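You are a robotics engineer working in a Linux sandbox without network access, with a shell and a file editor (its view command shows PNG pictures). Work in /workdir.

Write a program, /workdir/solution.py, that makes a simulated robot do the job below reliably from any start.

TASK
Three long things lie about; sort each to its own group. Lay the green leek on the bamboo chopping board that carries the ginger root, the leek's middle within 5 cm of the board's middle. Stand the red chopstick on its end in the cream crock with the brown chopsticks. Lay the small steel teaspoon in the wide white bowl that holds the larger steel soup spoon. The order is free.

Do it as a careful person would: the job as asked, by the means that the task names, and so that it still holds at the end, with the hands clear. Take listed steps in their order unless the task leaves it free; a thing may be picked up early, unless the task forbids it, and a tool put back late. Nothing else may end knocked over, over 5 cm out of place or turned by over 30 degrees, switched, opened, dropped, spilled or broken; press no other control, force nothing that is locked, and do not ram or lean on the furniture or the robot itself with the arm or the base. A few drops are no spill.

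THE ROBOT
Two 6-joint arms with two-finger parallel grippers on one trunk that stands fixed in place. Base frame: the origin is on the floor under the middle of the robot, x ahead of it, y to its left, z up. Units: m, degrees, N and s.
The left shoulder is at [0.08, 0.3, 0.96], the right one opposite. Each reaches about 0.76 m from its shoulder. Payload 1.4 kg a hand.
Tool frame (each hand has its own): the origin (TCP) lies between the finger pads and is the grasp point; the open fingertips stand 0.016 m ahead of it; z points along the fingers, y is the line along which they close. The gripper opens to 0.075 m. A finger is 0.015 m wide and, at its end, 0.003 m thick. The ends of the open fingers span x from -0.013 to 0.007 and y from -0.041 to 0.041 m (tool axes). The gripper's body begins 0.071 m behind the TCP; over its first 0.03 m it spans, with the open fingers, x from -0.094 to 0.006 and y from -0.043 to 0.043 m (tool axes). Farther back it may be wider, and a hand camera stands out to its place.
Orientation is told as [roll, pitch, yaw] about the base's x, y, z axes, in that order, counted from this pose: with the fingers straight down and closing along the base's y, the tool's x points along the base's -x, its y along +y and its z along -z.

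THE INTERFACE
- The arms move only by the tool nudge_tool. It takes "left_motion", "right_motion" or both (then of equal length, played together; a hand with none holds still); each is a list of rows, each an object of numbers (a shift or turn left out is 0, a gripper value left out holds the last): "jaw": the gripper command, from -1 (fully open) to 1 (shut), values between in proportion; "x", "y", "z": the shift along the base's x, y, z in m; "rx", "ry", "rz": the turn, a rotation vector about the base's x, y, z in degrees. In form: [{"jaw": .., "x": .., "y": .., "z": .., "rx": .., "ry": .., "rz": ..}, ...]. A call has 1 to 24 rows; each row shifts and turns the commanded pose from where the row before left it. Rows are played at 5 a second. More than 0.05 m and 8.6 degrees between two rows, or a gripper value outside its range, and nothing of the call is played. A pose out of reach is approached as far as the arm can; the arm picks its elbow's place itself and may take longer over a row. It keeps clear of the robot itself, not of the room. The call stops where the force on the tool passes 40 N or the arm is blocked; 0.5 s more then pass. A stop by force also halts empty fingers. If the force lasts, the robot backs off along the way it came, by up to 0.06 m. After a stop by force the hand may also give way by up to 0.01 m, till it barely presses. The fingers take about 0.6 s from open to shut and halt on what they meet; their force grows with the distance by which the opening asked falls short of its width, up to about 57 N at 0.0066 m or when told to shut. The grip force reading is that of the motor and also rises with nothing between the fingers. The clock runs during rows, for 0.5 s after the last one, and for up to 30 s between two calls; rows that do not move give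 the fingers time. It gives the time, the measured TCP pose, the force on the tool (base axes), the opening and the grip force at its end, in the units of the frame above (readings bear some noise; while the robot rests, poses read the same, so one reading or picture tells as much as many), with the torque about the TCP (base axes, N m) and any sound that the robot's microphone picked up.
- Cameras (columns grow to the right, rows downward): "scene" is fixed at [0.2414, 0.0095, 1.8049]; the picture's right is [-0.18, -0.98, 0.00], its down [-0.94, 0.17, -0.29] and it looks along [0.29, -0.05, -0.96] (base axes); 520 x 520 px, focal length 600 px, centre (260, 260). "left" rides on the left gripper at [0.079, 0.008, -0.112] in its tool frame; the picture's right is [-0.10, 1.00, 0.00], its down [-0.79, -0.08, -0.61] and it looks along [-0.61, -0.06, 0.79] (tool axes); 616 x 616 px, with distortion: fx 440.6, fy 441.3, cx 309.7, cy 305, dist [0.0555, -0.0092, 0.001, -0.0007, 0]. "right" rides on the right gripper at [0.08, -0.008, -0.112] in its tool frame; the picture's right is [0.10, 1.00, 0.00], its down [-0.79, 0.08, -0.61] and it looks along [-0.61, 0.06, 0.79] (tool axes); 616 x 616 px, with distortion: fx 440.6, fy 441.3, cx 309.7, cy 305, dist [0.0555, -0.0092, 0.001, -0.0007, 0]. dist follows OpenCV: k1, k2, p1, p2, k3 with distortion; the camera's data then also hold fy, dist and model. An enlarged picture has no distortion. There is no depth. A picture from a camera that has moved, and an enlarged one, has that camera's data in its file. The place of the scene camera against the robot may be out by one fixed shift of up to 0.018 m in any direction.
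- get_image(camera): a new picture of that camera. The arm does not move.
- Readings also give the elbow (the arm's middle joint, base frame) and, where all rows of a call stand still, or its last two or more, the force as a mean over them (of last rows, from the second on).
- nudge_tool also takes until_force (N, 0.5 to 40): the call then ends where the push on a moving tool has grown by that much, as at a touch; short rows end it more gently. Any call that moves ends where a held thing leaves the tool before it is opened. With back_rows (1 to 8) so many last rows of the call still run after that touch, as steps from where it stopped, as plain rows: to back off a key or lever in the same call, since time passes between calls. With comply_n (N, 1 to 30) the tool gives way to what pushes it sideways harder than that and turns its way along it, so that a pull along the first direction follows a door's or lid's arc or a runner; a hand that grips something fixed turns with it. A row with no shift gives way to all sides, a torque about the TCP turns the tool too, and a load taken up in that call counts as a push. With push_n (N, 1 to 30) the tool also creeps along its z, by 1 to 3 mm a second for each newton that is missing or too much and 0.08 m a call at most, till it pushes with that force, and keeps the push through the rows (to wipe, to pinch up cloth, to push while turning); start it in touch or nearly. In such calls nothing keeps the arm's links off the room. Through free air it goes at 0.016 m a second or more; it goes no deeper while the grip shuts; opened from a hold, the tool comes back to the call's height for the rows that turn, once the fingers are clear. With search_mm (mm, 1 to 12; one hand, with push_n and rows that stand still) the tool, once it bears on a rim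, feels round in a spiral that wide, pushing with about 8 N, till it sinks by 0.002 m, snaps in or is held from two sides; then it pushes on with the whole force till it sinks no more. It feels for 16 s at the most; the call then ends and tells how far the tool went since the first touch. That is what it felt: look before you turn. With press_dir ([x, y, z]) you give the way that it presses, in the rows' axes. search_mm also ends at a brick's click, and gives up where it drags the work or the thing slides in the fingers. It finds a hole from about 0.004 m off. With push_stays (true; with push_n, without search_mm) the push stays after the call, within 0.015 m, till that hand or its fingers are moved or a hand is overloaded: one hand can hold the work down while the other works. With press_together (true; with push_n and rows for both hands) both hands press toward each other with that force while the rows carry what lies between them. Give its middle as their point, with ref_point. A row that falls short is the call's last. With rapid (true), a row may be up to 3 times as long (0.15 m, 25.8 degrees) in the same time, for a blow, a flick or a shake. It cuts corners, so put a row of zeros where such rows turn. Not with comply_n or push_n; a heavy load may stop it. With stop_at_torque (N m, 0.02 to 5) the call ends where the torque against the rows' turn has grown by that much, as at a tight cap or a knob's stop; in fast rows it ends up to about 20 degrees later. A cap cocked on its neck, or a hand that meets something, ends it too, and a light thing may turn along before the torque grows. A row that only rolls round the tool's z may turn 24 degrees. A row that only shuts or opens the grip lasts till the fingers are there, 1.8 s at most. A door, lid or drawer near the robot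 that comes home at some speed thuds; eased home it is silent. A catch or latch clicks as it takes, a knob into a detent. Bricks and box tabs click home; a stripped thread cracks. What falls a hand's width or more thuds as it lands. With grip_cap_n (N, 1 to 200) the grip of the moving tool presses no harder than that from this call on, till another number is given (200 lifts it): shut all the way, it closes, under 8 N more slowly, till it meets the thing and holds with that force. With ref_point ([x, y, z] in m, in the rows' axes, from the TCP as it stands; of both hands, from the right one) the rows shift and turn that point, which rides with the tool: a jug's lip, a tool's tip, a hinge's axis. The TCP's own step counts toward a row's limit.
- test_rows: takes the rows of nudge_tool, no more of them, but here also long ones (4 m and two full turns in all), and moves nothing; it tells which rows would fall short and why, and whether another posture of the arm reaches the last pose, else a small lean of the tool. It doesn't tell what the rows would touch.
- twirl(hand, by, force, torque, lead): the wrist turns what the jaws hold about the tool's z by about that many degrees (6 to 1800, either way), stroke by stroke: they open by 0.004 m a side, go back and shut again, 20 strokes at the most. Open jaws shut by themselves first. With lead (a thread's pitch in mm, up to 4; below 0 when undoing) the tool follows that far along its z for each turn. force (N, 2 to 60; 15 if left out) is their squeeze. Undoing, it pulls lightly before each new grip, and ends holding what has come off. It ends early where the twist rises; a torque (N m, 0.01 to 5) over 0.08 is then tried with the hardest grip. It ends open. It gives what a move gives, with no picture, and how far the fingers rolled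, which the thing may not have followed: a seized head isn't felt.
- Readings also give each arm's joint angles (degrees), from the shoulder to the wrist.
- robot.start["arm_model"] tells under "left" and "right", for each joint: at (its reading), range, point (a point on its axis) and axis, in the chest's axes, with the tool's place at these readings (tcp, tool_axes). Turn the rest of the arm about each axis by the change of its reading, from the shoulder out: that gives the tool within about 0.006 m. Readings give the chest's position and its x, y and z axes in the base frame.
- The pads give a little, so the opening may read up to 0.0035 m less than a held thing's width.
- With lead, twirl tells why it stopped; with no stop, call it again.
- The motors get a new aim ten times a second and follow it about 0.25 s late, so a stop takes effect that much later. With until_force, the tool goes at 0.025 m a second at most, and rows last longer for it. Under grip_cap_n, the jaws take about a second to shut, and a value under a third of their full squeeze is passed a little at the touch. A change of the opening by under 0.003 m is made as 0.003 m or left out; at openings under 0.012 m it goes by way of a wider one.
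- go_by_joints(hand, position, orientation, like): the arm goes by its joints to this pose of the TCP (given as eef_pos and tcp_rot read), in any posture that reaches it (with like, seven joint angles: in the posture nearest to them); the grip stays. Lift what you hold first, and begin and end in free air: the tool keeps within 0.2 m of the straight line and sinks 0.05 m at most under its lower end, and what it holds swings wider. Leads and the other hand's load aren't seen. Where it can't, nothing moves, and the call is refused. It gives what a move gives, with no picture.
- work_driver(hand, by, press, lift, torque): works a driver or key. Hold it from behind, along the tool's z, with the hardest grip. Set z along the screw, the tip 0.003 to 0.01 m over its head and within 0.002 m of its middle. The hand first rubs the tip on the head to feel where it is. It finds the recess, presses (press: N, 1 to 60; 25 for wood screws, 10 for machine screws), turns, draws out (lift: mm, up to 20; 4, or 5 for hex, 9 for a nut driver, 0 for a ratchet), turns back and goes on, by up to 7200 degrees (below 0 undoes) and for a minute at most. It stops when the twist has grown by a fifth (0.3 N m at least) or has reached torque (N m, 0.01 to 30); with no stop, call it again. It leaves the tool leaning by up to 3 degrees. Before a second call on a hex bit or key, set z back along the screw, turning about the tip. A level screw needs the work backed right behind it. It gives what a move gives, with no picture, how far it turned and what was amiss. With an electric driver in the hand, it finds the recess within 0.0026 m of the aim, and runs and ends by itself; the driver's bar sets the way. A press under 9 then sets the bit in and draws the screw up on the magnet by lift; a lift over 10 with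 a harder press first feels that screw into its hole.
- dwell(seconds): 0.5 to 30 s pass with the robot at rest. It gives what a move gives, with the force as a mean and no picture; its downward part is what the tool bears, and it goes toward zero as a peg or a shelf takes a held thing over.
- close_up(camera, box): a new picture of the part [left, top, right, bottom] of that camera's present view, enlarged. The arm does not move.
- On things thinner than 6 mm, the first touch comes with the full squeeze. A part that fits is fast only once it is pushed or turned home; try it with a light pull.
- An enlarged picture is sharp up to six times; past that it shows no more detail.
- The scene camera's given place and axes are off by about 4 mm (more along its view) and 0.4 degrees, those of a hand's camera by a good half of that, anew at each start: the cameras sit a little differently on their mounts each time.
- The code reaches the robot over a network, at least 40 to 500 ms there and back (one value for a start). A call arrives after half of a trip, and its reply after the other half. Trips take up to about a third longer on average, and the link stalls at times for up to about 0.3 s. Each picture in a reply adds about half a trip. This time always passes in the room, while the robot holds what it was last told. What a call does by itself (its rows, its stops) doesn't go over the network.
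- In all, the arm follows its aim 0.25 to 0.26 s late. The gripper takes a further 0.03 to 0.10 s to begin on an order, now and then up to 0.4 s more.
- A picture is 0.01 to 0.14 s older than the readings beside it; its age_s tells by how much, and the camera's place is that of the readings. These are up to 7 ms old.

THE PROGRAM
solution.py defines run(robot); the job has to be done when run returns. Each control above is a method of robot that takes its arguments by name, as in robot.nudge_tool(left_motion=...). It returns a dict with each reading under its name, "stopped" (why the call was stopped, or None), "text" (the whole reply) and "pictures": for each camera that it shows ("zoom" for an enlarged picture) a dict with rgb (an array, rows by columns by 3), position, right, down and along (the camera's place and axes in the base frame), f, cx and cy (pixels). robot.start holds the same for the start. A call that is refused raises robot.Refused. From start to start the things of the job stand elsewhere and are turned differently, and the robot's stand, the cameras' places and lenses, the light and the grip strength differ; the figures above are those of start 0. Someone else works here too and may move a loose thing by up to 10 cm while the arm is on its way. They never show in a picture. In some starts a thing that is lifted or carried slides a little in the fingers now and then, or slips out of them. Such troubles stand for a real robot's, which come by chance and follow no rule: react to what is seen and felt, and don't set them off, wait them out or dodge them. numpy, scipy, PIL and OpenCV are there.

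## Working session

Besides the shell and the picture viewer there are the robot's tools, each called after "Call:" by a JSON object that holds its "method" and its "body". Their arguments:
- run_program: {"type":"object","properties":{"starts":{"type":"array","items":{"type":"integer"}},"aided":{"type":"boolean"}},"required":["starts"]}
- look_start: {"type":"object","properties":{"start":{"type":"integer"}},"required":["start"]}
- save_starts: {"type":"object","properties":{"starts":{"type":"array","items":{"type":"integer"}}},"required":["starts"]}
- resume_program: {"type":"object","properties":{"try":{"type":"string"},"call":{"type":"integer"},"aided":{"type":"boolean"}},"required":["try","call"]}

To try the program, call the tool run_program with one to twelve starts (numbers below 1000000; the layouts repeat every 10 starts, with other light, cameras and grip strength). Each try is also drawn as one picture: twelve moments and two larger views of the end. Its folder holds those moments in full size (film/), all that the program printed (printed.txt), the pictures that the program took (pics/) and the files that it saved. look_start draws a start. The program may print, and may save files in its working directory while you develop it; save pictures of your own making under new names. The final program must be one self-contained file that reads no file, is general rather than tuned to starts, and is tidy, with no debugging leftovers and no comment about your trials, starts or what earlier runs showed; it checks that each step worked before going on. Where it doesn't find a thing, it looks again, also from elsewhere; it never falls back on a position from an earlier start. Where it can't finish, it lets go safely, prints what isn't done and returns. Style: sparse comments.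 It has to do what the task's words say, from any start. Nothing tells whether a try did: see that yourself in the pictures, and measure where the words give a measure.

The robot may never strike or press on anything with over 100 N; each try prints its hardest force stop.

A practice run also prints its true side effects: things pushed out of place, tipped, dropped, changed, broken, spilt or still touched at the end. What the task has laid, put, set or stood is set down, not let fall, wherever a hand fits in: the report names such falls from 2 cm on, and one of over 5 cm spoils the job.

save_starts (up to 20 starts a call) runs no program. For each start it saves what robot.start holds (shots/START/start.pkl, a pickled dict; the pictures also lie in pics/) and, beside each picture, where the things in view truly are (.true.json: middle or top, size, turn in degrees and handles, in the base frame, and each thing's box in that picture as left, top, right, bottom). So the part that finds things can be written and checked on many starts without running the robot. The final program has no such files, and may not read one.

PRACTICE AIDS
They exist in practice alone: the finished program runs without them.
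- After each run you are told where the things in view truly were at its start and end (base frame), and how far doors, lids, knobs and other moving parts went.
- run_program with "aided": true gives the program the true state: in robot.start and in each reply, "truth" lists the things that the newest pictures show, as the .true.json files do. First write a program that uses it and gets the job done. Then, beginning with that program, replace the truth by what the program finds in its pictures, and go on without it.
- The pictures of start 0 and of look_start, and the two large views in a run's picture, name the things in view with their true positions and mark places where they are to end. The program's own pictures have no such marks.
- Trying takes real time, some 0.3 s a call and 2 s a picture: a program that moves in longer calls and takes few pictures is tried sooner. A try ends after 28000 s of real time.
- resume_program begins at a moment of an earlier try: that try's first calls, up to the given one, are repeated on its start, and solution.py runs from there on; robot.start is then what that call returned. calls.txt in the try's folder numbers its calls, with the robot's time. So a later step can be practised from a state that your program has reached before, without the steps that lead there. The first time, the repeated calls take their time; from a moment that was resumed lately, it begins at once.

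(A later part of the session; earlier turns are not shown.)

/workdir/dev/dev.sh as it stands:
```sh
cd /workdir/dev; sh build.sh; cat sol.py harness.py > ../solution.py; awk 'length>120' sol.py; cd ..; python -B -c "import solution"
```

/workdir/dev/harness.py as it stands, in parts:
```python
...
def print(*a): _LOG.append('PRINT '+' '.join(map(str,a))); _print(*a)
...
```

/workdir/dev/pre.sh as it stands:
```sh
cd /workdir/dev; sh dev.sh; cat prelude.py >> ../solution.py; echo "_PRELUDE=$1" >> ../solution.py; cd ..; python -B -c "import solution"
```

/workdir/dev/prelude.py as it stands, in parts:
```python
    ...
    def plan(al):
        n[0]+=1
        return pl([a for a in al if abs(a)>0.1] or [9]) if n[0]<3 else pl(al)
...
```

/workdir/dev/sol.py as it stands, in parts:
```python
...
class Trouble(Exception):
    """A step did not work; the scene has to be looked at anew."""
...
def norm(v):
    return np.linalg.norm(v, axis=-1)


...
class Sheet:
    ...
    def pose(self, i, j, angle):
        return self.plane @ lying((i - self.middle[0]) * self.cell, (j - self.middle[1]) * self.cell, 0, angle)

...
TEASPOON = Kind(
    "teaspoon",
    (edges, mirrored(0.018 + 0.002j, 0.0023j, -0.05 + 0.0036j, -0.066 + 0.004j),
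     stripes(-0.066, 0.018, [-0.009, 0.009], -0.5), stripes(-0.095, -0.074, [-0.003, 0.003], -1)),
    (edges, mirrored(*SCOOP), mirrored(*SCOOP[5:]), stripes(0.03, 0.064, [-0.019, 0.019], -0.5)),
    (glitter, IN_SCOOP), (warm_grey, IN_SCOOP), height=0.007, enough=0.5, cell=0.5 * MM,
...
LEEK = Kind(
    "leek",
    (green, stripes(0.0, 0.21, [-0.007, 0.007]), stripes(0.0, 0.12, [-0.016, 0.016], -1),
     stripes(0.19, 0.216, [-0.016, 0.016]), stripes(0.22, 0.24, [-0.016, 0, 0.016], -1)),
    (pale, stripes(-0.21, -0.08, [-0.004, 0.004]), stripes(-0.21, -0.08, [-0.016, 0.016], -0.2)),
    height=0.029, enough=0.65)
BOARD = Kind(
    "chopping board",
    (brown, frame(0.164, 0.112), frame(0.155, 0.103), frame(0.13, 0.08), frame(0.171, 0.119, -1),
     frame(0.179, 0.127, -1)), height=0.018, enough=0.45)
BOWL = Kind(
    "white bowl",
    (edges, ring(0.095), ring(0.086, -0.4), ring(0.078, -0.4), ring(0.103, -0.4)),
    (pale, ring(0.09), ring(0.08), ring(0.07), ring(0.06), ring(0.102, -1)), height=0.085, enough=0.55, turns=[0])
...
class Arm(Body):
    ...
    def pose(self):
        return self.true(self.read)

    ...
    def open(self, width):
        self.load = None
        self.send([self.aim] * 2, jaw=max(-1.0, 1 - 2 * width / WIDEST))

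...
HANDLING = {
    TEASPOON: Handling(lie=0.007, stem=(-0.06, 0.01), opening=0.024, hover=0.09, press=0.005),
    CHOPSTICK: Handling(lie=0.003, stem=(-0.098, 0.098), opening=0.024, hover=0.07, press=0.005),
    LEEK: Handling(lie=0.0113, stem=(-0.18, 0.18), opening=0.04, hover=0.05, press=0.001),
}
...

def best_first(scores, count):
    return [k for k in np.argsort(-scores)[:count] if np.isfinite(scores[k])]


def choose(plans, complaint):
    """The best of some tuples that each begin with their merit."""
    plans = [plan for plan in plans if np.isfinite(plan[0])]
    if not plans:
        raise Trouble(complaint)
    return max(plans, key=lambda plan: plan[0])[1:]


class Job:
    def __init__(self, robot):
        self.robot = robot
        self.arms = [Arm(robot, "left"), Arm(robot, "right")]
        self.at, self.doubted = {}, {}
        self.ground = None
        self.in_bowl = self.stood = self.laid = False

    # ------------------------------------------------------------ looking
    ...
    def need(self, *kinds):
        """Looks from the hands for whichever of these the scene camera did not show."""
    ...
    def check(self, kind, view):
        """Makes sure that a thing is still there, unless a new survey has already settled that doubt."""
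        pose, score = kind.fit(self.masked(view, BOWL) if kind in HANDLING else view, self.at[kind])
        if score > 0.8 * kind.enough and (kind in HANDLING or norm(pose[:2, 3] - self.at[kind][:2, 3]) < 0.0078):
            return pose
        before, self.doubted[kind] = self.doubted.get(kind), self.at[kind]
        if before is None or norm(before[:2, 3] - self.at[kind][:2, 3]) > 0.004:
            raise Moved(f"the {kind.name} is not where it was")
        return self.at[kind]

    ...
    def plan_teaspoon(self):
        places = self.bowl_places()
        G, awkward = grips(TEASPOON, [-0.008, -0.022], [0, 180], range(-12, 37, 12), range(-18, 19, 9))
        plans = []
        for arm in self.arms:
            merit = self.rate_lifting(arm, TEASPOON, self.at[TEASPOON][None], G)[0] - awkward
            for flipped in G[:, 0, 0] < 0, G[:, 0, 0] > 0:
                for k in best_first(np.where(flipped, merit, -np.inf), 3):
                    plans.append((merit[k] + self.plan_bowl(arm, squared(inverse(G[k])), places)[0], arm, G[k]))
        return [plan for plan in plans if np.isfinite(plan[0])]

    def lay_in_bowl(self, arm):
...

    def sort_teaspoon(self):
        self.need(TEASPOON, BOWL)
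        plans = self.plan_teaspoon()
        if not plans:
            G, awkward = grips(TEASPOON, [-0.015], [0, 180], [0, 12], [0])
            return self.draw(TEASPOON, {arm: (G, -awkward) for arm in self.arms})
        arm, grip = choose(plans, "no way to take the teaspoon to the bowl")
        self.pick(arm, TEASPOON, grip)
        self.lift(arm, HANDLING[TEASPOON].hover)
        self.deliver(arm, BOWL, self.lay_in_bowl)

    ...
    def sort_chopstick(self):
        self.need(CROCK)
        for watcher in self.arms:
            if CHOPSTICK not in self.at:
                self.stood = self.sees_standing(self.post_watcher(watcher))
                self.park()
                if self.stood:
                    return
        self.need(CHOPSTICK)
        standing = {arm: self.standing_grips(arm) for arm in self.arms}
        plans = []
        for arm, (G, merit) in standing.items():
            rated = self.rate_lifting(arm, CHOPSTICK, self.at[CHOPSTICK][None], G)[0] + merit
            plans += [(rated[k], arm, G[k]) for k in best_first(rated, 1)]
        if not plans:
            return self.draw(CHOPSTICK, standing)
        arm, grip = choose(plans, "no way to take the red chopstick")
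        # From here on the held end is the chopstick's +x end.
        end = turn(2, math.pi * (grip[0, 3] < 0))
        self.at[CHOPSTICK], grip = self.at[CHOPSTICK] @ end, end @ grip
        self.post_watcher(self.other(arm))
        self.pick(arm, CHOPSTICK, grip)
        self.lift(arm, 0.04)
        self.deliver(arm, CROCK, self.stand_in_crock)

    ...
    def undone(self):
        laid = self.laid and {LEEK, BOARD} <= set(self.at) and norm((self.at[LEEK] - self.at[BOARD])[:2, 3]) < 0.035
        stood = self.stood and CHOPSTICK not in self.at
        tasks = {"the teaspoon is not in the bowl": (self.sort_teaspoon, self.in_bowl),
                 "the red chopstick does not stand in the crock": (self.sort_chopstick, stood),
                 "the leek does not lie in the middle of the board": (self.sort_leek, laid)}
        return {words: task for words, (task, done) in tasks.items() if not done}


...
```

View /tmp/g.png

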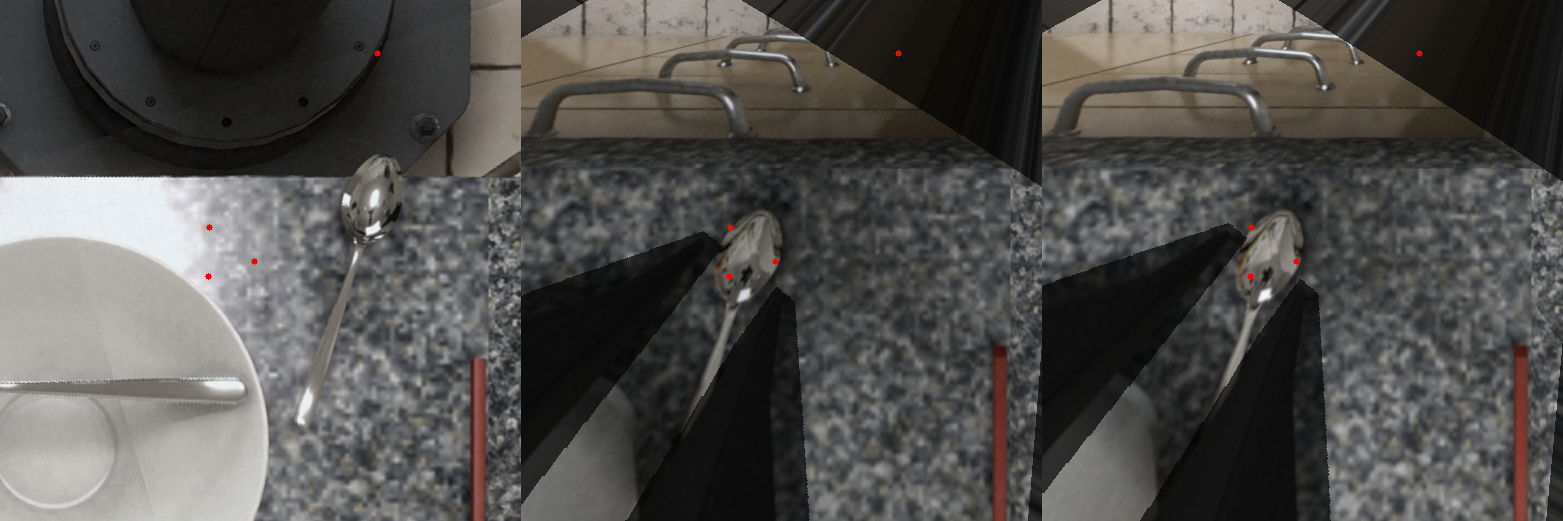

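```bash
cd /workdir/dev; python - <<'E'
s=open('p6_job.py').read()
s=s.replace('''def best_first(scores, count):''','''def same_place(A, B, within=0.004):
    return A is not None and B is not None and norm(A[:2, 3] - B[:2, 3]) < within


def best_first(scores, count):''')
s=s.replace('''        self.ground = None
        self.in_bowl''','''        self.ground = self.last_sought = None
        self.in_bowl''')
s=s.replace('''(kind in HANDLING or norm(pose[:2, 3] - self.at[kind][:2, 3]) < 0.0078):''','''(kind in HANDLING or same_place(pose, self.at[kind], 0.0078)):''')
s=s.replace('''        if before is None or norm(before[:2, 3] - self.at[kind][:2, 3]) > 0.004:''','''        if not same_place(before, self.at[kind]):''')
s=s.replace('''    def sort_teaspoon(self):
        self.need(TEASPOON, BOWL)
''','''    def sort_teaspoon(self):
        if same_place(self.last_sought, self.at.get(TEASPOON)):
            # The scene camera can mistake a half-hidden spoon, so after a failure the hands look for it.
            del self.at[TEASPOON]
        self.last_sought = self.at.get(TEASPOON)
        self.need(TEASPOON, BOWL)
''')
s=s.replace('''        laid = self.laid and {LEEK, BOARD} <= set(self.at) and norm((self.at[LEEK] - self.at[BOARD])[:2, 3]) < 0.035
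''','''        laid = self.laid and same_place(self.at.get(LEEK), self.at.get(BOARD), 0.035)
''')
open('p6_job.py','w').write(s)
E
sh dev.sh; grep -n "same_place" sol.py; sed -n 1,200p tkin.py | head -80
```

```text
854:def same_place(A, B, within=0.004):
1009:        if score > 0.8 * kind.enough and (kind in HANDLING or same_place(pose, self.at[kind], 0.0078)):
1012:        if not same_place(before, self.at[kind]):
1188:        if same_place(self.last_sought, self.at.get(TEASPOON)):
1331:        laid = self.laid and same_place(self.at.get(LEEK), self.at.get(BOARD), 0.035)
# whole tasks on a kinematic stand-in
from fake import *
from tmoved import sample
import multiprocessing as mp
K={'T':TEASPOON,'C':CHOPSTICK,'L':LEEK,'B':BOWL,'K':CROCK,'D':BOARD}
CUR={}
def send(self,aims,jaw=None,**k):
    j=CUR['j']; P=self.frames(np.array(aims))[-1]
    skip=[x for x in (CUR.get('target'),) if x]
    if jaw is None and CUR.get('phase')=='travel':
        g=j.room(self).gap(P,self.balls(),grounded=0); CUR['gap']=min(CUR['gap'],g.min())
    w=(P@inverse(HAND))[:,:3,3]; bad=(w[:,0]<TRUNK-0.005)&(np.abs(w[:,1])<0.2)
    q=np.array(aims)
    if bad.any(): CUR['notes'].add('trunk%s%.0f'%(self.side[0],1e3*w[bad,0].min()))
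    if ((q<LOWEST-0.03)|(q>HIGHEST+0.03)).any(): CUR['notes'].add('limit%s%s'%(self.side[0],np.nonzero(((q<LOWEST-0.03)|(q>HIGHEST+0.03)).any(0))[0]))
    self.aim=aims[-1]; self.read=P[-1]
    if jaw is not None: self.width=0.005 if jaw==1 else (1-jaw)/2*WIDEST
Arm.send=send
Arm.start_afresh=lambda s:(setattr(s,'aim',s.joints(s.read)),setattr(s,'band',np.zeros((2,6))))
Arm.look=lambda s,g:None
_open=Arm.open
def open_(s,w):
    if s.load:
        P=s.pose@s.hold; CUR['j'].at[s.load]=P; CUR['last']=s.load
    _open(s,w)
Arm.open=open_
_tr=Arm.travel
def travel(s,goal,room):
    CUR['phase']='travel'
    try: _tr(s,goal,room)
    finally: CUR['phase']=None
Arm.travel=travel
Job.check=lambda s,k,v:s.at[k]
Job.glance=lambda s:None
Job.sees_standing=lambda s,v:True
CHOPSTICK_END.find=lambda *a:None
_pick=Job.pick
def pick(s,arm,kind,g):
    P=s.at[kind]; CUR['log'].append('%s%s al%.0f gap%.0f%s'%(kind.name[-4:],arm.side[0].upper(),g[0,3]*1e3,s.room(arm,kind).gap(P@g,hand_balls(HANDLING[kind].opening))*1e3,desc(P@g).split(']')[1].replace('head ','h').replace('tilt ','t').replace('lean ','l')))
    _pick(s,arm,kind,g)
Job.pick=pick
def play(j,todo):
    CUR.update(j=j,gap=1,notes=set(),log=[]); out=''
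    for a in j.arms: a.way_back=None; a.start_afresh()
    try:
        for kind,task,target in todo:
            for n in range(3):
                task(); j.park(); P=j.at[kind]
                if norm(P[:2,3]-j.at[target][:2,3])<0.06 and P[2,3]>0.82:
                    if kind is not LEEK: j.at.pop(kind)
                    break
                j.at[kind]=lying(*P[:2,3],kind.height,heading_of(P)); j.at[kind]=j.rested(kind)
            else: out='LOOP'
    except Trouble as e: out='FAIL '+str(e)
    return out,'gap%.0f'%(CUR['gap']*1e3),' '.join(CUR['notes']),' | '.join(CUR['log'])
def one(a):
    name,s,k=a; j=job_for(s); rng=np.random.default_rng(abs(s*100+k)); kind=K[name[0]]
    todo=[(TEASPOON,j.sort_teaspoon,BOWL),(CHOPSTICK,j.sort_chopstick,CROCK),(LEEK,j.sort_leek,BOARD)]
    if name[0] in 'CLKD': j.at.pop(TEASPOON); todo=todo[1:]
    if name[0] in 'LD': j.at.pop(CHOPSTICK); todo=todo[1:]
    if name=='Lb':
        j.at[LEEK]=lying(j.at[BOARD][0,3]+0.1145+0.0113+rng.uniform(0,0.012),j.at[LEEK][1,3]+rng.uniform(-0.04,0.04),0.829,heading_of(j.at[LEEK])); j.at[LEEK]=j.rested(LEEK)
    elif name=='Cl':
        j.at[LEEK]=lying(j.at[BOARD][0,3]+0.137,j.at[LEEK][1,3]-0.04,0.829,heading_of(j.at[LEEK])); j.at[LEEK]=j.rested(LEEK); j.at[CHOPSTICK]=sample(j,kind,rng,j.at[kind])
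    elif k>=0 and kind in HANDLING:
        j.at[kind]=sample(j,kind,rng,j.at[kind]); j.at[kind]=j.rested(kind)
    elif k>=0:
        riders={BOWL:[SOUP_SPOON],CROCK:[BROWN_STICKS],BOARD:[GINGER]}[kind]
        while True:
            r,t=rng.uniform(0.03,0.1),rng.uniform(0,6.283); S=shift(r*math.cos(t),r*math.sin(t))
            if j.room(j.arms[0],kind,*riders,*([LEEK] if kind is BOARD else [])).gap((S@j.at[kind])[None],thing_balls(kind))[0]>0.003 and j.supported([(S@j.at[kind])[:3,3]])[0]>0.05: break
        for x in [kind]+riders+([LEEK] if kind is BOARD else []): j.at[x]=S@j.at[x]
    P=j.at[kind]; rel=P[:2,3]-j.at[BOARD if kind is LEEK else BOWL][:2,3]
    if k>=0 and kind is not TEASPOON or kind is LEEK: todo=todo[:1]
    elif k>=0: todo=todo[:1]
    return name,s,k,'(%.0f %.0f) h%.0f x%.2f'%(*rel*1e3,math.degrees(heading_of(P)),P[0,3]),*play(j,todo)
if __name__=='__main__':
    for s in range(10): job_for(s)
    with mp.Pool(2) as p:
        n=0
```

```bash
cd /workdir/dev; sh pre.sh _deep
```

```text
(no output)
```

Call:
{"method": "run_program", "body": {"starts": [28,48], "aided": true}}

```text
start 28: the program ran to its end; ended at 345 s after 135 calls; force stops 0; side effects: none; picture: runs/020_start28/film.png
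truly, at the start (base frame, m): leek middle [0.561, 0.186, 0.829], turned -90.0 degrees; bamboo chopping board middle [0.454, 0.245, 0.809], turned -90.0 degrees; bamboo chopstick middle [0.495, 0.04, 0.803], turned 0.0 degrees; crock top [0.67, 0.01, 0.81], turned -90.0 degrees; teaspoon middle [0.342, -0.027, 0.807], turned 163.0 degrees; noodle bowl middle [0.42, -0.17, 0.842], turned -90.0 degrees; ginger root middle [0.37, 0.37, 0.829], turned -90.0 degrees; soup spoon middle [0.396, -0.173, 0.889], turned -91.0 degrees; small rice bowl middle [0.627, 0.301, 0.828], turned -110.0 degrees; piece of raw pork middle [0.631, 0.302, 0.824]; tomato middle [0.606, -0.313, 0.826]; top drawer middle [0.518, -0.222, 0.678], slid to 0.0 (shut 0.0, open 0.475); kitchen scale tare button middle [0.628, -0.236, 0.819], slid to -0.0 (shut 0.0, open 0.002); lettuce leaf middle [0.53, 0.583, 0.714], turned 138.0 degrees; large soup bowl middle [0.759, 0.226, 0.855], turned 60.0 degrees; white china plate middle [0.762, 0.226, 0.823], turned -86.0 degrees
truly, at the end (base frame, m): leek middle [0.561, 0.186, 0.829], turned -90.0 degrees; bamboo chopping board middle [0.454, 0.245, 0.809], turned -90.0 degrees; bamboo chopstick middle [0.495, 0.04, 0.803], turned 0.0 degrees; crock top [0.67, 0.01, 0.81], turned -90.0 degrees; teaspoon middle [0.447, -0.171, 0.864], turned 100.0 degrees; noodle bowl middle [0.421, -0.177, 0.842], turned -85.0 degrees; ginger root middle [0.37, 0.37, 0.829], turned -90.0 degrees; soup spoon middle [0.406, -0.18, 0.887], turned -90.0 degrees; garlic bulb middle [0.585, -0.485, 0.826], turned -70.0 degrees; lettuce leaf middle [0.53, 0.583, 0.714], turned 138.0 degrees; tomato middle [0.602, -0.412, 0.826]; lettuce leaf middle [0.525, 0.653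, 0.698], turned 47.0 degrees; lettuce leaf middle [0.541, 0.592, 0.684], turned -43.0 degrees
truly, parts that move: top drawer slides from 0 (shut) to 475 (open) mm: 0 at the start, 0 to 0 on the way, 0 at the end; kitchen scale tare button slides from 0 (shut) to 2 (open) mm: -0 at the start, -0 to -0 on the way, -0 at the end; second drawer slides from 0 (shut) to 475 (open) mm: 0 at the start, 0 to 0 on the way, 0 at the end
prelude: teaspoon to (363.8 -94.8 807.0) h162.0 p0.0 r0 from the bowl [-51.  69.]
the teaspoon is not where it was

start 48: the program ran to its end; ended at 315 s after 108 calls; force stops 0; side effects: none; picture: runs/020_start48/film.png
truly, at the start (base frame, m): leek middle [0.561, 0.186, 0.829], turned -90.0 degrees; bamboo chopping board middle [0.454, 0.245, 0.809], turned -90.0 degrees; bamboo chopstick middle [0.495, 0.04, 0.803], turned 0.0 degrees; crock top [0.67, 0.01, 0.81], turned -90.0 degrees; teaspoon middle [0.342, -0.027, 0.807], turned 163.0 degrees; noodle bowl middle [0.42, -0.17, 0.842], turned -90.0 degrees; ginger root middle [0.37, 0.37, 0.829], turned -90.0 degrees; soup spoon middle [0.396, -0.173, 0.889], turned -91.0 degrees; small rice bowl middle [0.627, 0.301, 0.828], turned -110.0 degrees; piece of raw pork middle [0.631, 0.302, 0.824]; tomato middle [0.606, -0.313, 0.826]; top drawer middle [0.518, -0.222, 0.678], slid to 0.0 (shut 0.0, open 0.475); kitchen scale tare button middle [0.628, -0.236, 0.819], slid to -0.0 (shut 0.0, open 0.002); large soup bowl middle [0.759, 0.226, 0.855], turned 60.0 degrees; white china plate middle [0.762, 0.226, 0.823], turned -86.0 degrees; white china plate middle [0.764, 0.226, 0.817], turned 10.0 degrees
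truly, at the end (base frame, m): leek middle [0.561, 0.186, 0.829], turned -90.0 degrees; bamboo chopping board middle [0.454, 0.245, 0.809], turned -90.0 degrees; bamboo chopstick middle [0.495, 0.04, 0.803], turned 0.0 degrees; teaspoon middle [0.438, -0.172, 0.86], turned 101.0 degrees; noodle bowl middle [0.421, -0.178, 0.842], turned -83.0 degrees; ginger root middle [0.37, 0.37, 0.829], turned -90.0 degrees; soup spoon middle [0.399, -0.184, 0.888], turned -84.0 degrees; garlic bulb middle [0.585, -0.485, 0.826], turned -70.0 degrees; lettuce leaf middle [0.53, 0.583, 0.714], turned 138.0 degrees; lettuce leaf middle [0.525, 0.653, 0.698], turned 47.0 degrees; tomato middle [0.602, -0.412, 0.826]
truly, parts that move: top drawer slides from 0 (shut) to 475 (open) mm: 0 at the start, 0 to 0 on the way, 0 at the end; kitchen scale tare button slides from 0 (shut) to 2 (open) mm: -0 at the start, -0 to -0 on the way, -0 at the end; second drawer slides from 0 (shut) to 475 (open) mm: 0 at the start, 0 to 0 on the way, 0 at the end
prelude: teaspoon to (377.1 -95.8 807.0) h160.2 p0.0 r0 from the bowl [-49.  72.]
```

```bash
cd /workdir/dev; for s in 28 48; do echo == $s; sed -n '/PRELUDE OVER/,$p' ../runs/020_start$s/log.txt | grep -E "PRINT|^pick|^draw|hold|teaspoon|TRUE|jaw1|released|load" | grep -v "^sort\|^need" | cut -c1-170; done | head -80; ls ../runs/020_start28/film
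```

```text
== 28
  #42 pic scene TRUE teaspoon [365, -97, 807] y162.0 t18; odle bowl [421, -177, 842] y-85.0 t0; oup spoon [406, -180, 887] y-90.0 t18
    fit teaspoon 0.53 (271.3 -42.5 807.0) h-38.0 p0.0 r0
    fit teaspoon near 0.53 d(0.5 -0.3 0.0) h0.5 p0.0 r0
pick right teaspoon
    fit teaspoon near 0.35 FAIL d(-0.3 3.9 0.0) h-1.8 p0.0 r0
PRINT the teaspoon is not where it was
    fit teaspoon 0.53 (271.3 -42.4 807.0) h-38.1 p0.0 r0
    fit teaspoon near 0.52 d(0.7 -0.0 0.0) h-0.2 p0.0 r0
    fit teaspoon 0.48 FAIL (347.6 -88.6 807.0) h166.0 p0.0 r0
    fit teaspoon 0.79 (359.0 -88.5 807.0) h161.9 p0.0 r0
    fit teaspoon near 0.80 d(1.7 -0.2 0.0) h-1.1 p0.0 r0
draw teaspoon 
pick right teaspoon
    fit teaspoon near 0.70 d(-1.8 -0.8 0.0) h-0.3 p0.0 r0
    fit teaspoon near 0.81 d(-2.1 0.2 0.0) h1.1 p0.0 r0
  #87 t242 r n4 d(0 0 0) jaw1.00 -> (363.9 -91.3 817.2) F[-1, 1, 4] w5.5 g31 
  #88 pic right TRUE teaspoon [366, -95, 807] y162.0 t18
    hold (5.3 0.0 -10.8) h0.0 p-16.8 r0
  #96 pic scene TRUE teaspoon [366, -34, 807] y160.0 t18
    fit teaspoon 0.62 (360.8 -25.0 807.0) h157.9 p0.0 r0
    fit teaspoon near 0.62 d(-0.4 0.5 0.0) h1.0 p0.0 r0
pick right teaspoon
    fit teaspoon near 0.69 d(0.5 -1.3 0.0) h-0.9 p0.0 r0
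    fit teaspoon near 0.71 d(-3.3 1.0 0.0) h1.4 p0.0 r0
  #115 t313 r n4 d(0 0 0) jaw1.00 -> (374.1 -30.0 817.8) F[0, 0, 4] w5.7 g34 
  #116 pic right TRUE teaspoon [368, -31, 807] y162.0 t22
    hold (8.1 0.0 -11.1) h0.0 p-0.1 r0
  #119 pic right TRUE teaspoon [451, -165, 948] y102.0 t13
    look right fixes13 (446.7 -167.3 960.1) h100 t-0 l0 load (445.2 -159.3 949.0) h100.3 p-0.0 r0
    released at (447.0 -162.3 867.6) h99.8 p0.1 r0
  #126 pic scene TRUE teaspoon [447, -171, 864] y100.0 t33
== 48
  #42 pic scene TRUE teaspoon [369, -95, 807] y160.0 t5; odle bowl [421, -178, 842] y-83.0 t0; oup spoon [399, -184, 888] y-84.0 t18
    fit teaspoon 0.58 (375.7 -91.8 807.0) h161.0 p0.0 r0
    fit teaspoon near 0.72 d(0.5 0.8 0.0) h-0.2 p0.0 r0
draw teaspoon 
pick right teaspoon
    fit teaspoon near 0.67 d(0.1 -0.7 0.0) h0.2 p0.0 r0
    fit teaspoon near 0.78 d(0.6 0.3 0.0) h-0.2 p0.0 r0
  #60 t201 r n4 d(0 0 0) jaw1.00 -> (359.4 -88.3 817.5) F[-2, -3, 4] w4.8 g31 
  #61 pic right TRUE teaspoon [369, -95, 807] y159.0 t14
    hold (-6.8 0.0 -12.4) h0.0 p-8.9 r0
  #69 pic scene TRUE teaspoon [350, -25, 807] y159.0 t18
    fit teaspoon 0.61 (355.8 -21.4 807.0) h157.1 p0.0 r0
    fit teaspoon near 0.63 d(0.0 0.0 0.0) h1.0 p0.0 r0
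pick right teaspoon
    fit teaspoon near 0.71 d(0.3 -0.3 0.0) h0.7 p0.0 r0
    fit teaspoon near 0.78 d(0.4 -1.0 0.0) h-2.7 p0.0 r0
  #88 t277 r n4 d(0 0 0) jaw1.00 -> (357.2 -21.0 818.0) F[-1, -1, 5] w5.5 g30 
  #89 pic right TRUE teaspoon [352, -22, 808] y160.0 t25
    hold (8.1 0.0 -8.8) h0.0 p-0.5 r0
  #92 pic right TRUE teaspoon [441, -165, 948] y104.0 t26
    look right fixes12 (450.2 -171.0 958.0) h101 t-0 l-0 load (448.8 -163.0 949.2) h100.6 p-0.0 r-0
    released at (449.9 -167.1 863.0) h100.1 p0.2 r0
  #99 pic scene TRUE teaspoon [438, -172, 860] y101.0 t26
00_0s.png
01_35s.png
02_56s.png
03_76s.png
04_93s.png
05_113s.png
06_146s.png
07_188s.png
08_224s.png
09_265s.png
10_323s.png
11_345s.png
```

View /workdir/runs/020_start28/film.png

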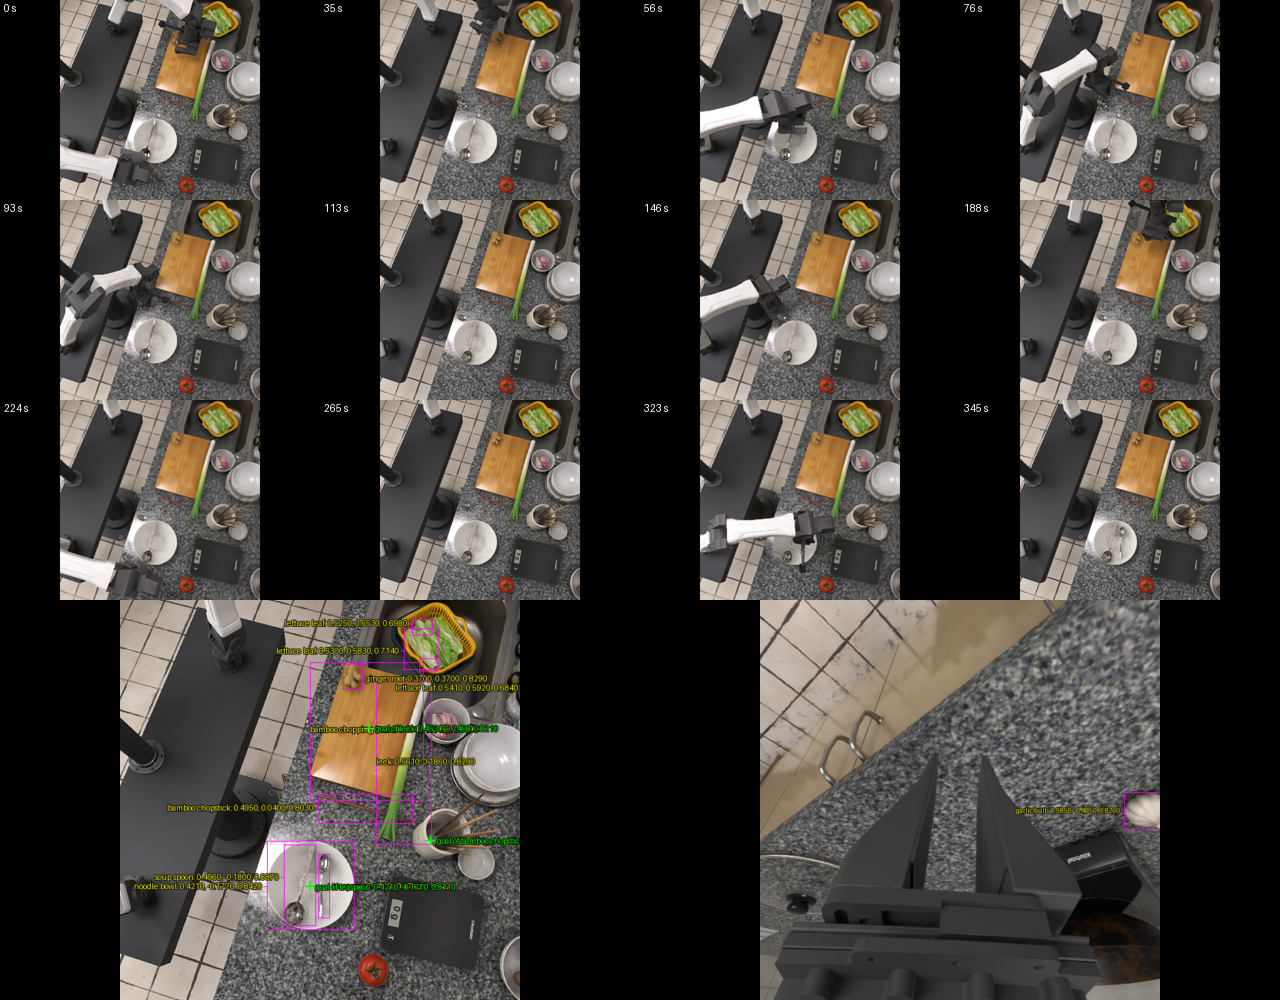

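```bash
cd /workdir/dev; python - <<'E'
s=open('p6_job.py').read()
old=s[s.index('def choose(plans, complaint):'):s.index('class Job:')]
new='''def feasible(plans):
    """Plans are tuples that begin with their merit, which is -inf where they cannot be carried out."""
    return [plan for plan in plans if np.isfinite(plan[0])]


def best_of(plans):
    return max(plans, key=lambda plan: plan[0])[1:]


def choose(plans, complaint):
    plans = feasible(plans)
    if not plans:
        raise Trouble(complaint)
    return best_of(plans)


'''
s=s.replace(old,new)
s=s.replace('''                return max(plans, key=lambda plan: plan[0])[1:]
        raise''','''                return best_of(plans)
        raise''')
assert s.count("        return [plan for plan in plans if np.isfinite(plan[0])]\n")==2
s=s.replace("        return [plan for plan in plans if np.isfinite(plan[0])]\n","        return feasible(plans)\n")
s=s.replace('''choose(plans, "no way to take the teaspoon to the bowl")''','best_of(plans)')
s=s.replace('''choose(plans, "no way to take the red chopstick")''','best_of(plans)')
open('p6_job.py','w').write(s)
E
sh dev.sh; python - <<'E'
import ast,re,collections
src=open('/workdir/dev/sol.py').read(); t=ast.parse(src)
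names=collections.Counter()
for n in ast.walk(t):
    if isinstance(n,ast.Name) and isinstance(n.ctx,ast.Load): names[n.id]+=1
    if isinstance(n,ast.Attribute) and isinstance(n.ctx,ast.Load): names[n.attr]+=1
for n in ast.walk(t):
    if isinstance(n,(ast.FunctionDef,ast.ClassDef)) and not names[n.name] and not n.name.startswith('__'): print('unused def',n.name)
    if isinstance(n,ast.Name) and isinstance(n.ctx,ast.Store) and not names[n.id] and n.id!='_': print('unused var',n.id,n.lineno)
    if isinstance(n,ast.Attribute) and isinstance(n.ctx,ast.Store) and not names[n.attr]: print('unused attr',n.attr)
    if isinstance(n,ast.alias) and not names[(n.asname or n.name)]: print('unused import',n.name)
    if isinstance(n,ast.FunctionDef):
        used={m.id for m in ast.walk(n) if isinstance(m,ast.Name) and isinstance(m.ctx,ast.Load)}
        for a in n.args.args+n.args.kwonlyargs:
            if a.arg not in used and a.arg!='self': print('unused arg',n.name,a.arg)
        for m in ast.walk(n):
            if isinstance(m,ast.Name) and isinstance(m.ctx,ast.Store) and m.id not in used and m.id!='_': print('unused local',n.name,m.id)
print([l.strip() for l in src.split('\n') if l.strip().startswith('#') and '---' not in l])
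E
timeout 500 python tkin.py "[('T',s,-1) for s in range(0,10,3)]" | cut -c1-150
```

```text
["# Each shape is a cloud of balls of one radius, in the thing's own frame.", '# The hand seldom sees both ends, so it only corrects the place across the thing.', '# The lower finger of a leaning hand rises as it shuts, so the hand has to sink by that much.', "# Slanting fingers pass over a flat handle's end; they catch it only near the middle, where it is raised.", '# The scene camera can mistake a half-hidden spoon, so after a failure the hands look for it.', "# From here on the held end is the chopstick's +x end."]
T 0 -1 (6 153) h-154 x0.48  gap19  poonR al-6 gap27 h28 t12 l-9 | tickR al-33 gap23 h-2 t16 l8 | tickR al78 gap24 h-1 t8 l8 | leekL al0 gap-0 h91 t0 l
T 3 -1 (-40 151) h21 x0.44  gap16  poonR al-25 gap27 h23 t12 l-9 | tickL al-60 gap22 h0 t16 l-0 | tickL al78 gap19 h1 t8 l-8 | leekL al0 gap-0 h91 t0 
T 6 -1 (-58 166) h-9 x0.36  gap19  poonR al-24 gap24 h-9 t12 l0 | tickR al-5 gap22 h-2 t16 l8 | tickR al65 gap22 h0 t-0 l8 | leekL al0 gap-0 h90 t0 l-
T 9 -1 (6 139) h-5 x0.49  gap18  poonR al-25 gap14 h-3 t12 l-9 | tickR al-7 gap23 h-3 t24 l9 | tickR al63 gap24 h-1 t8 l8 | leekL al-2 gap-0 h88 t-10 
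4 cases
```

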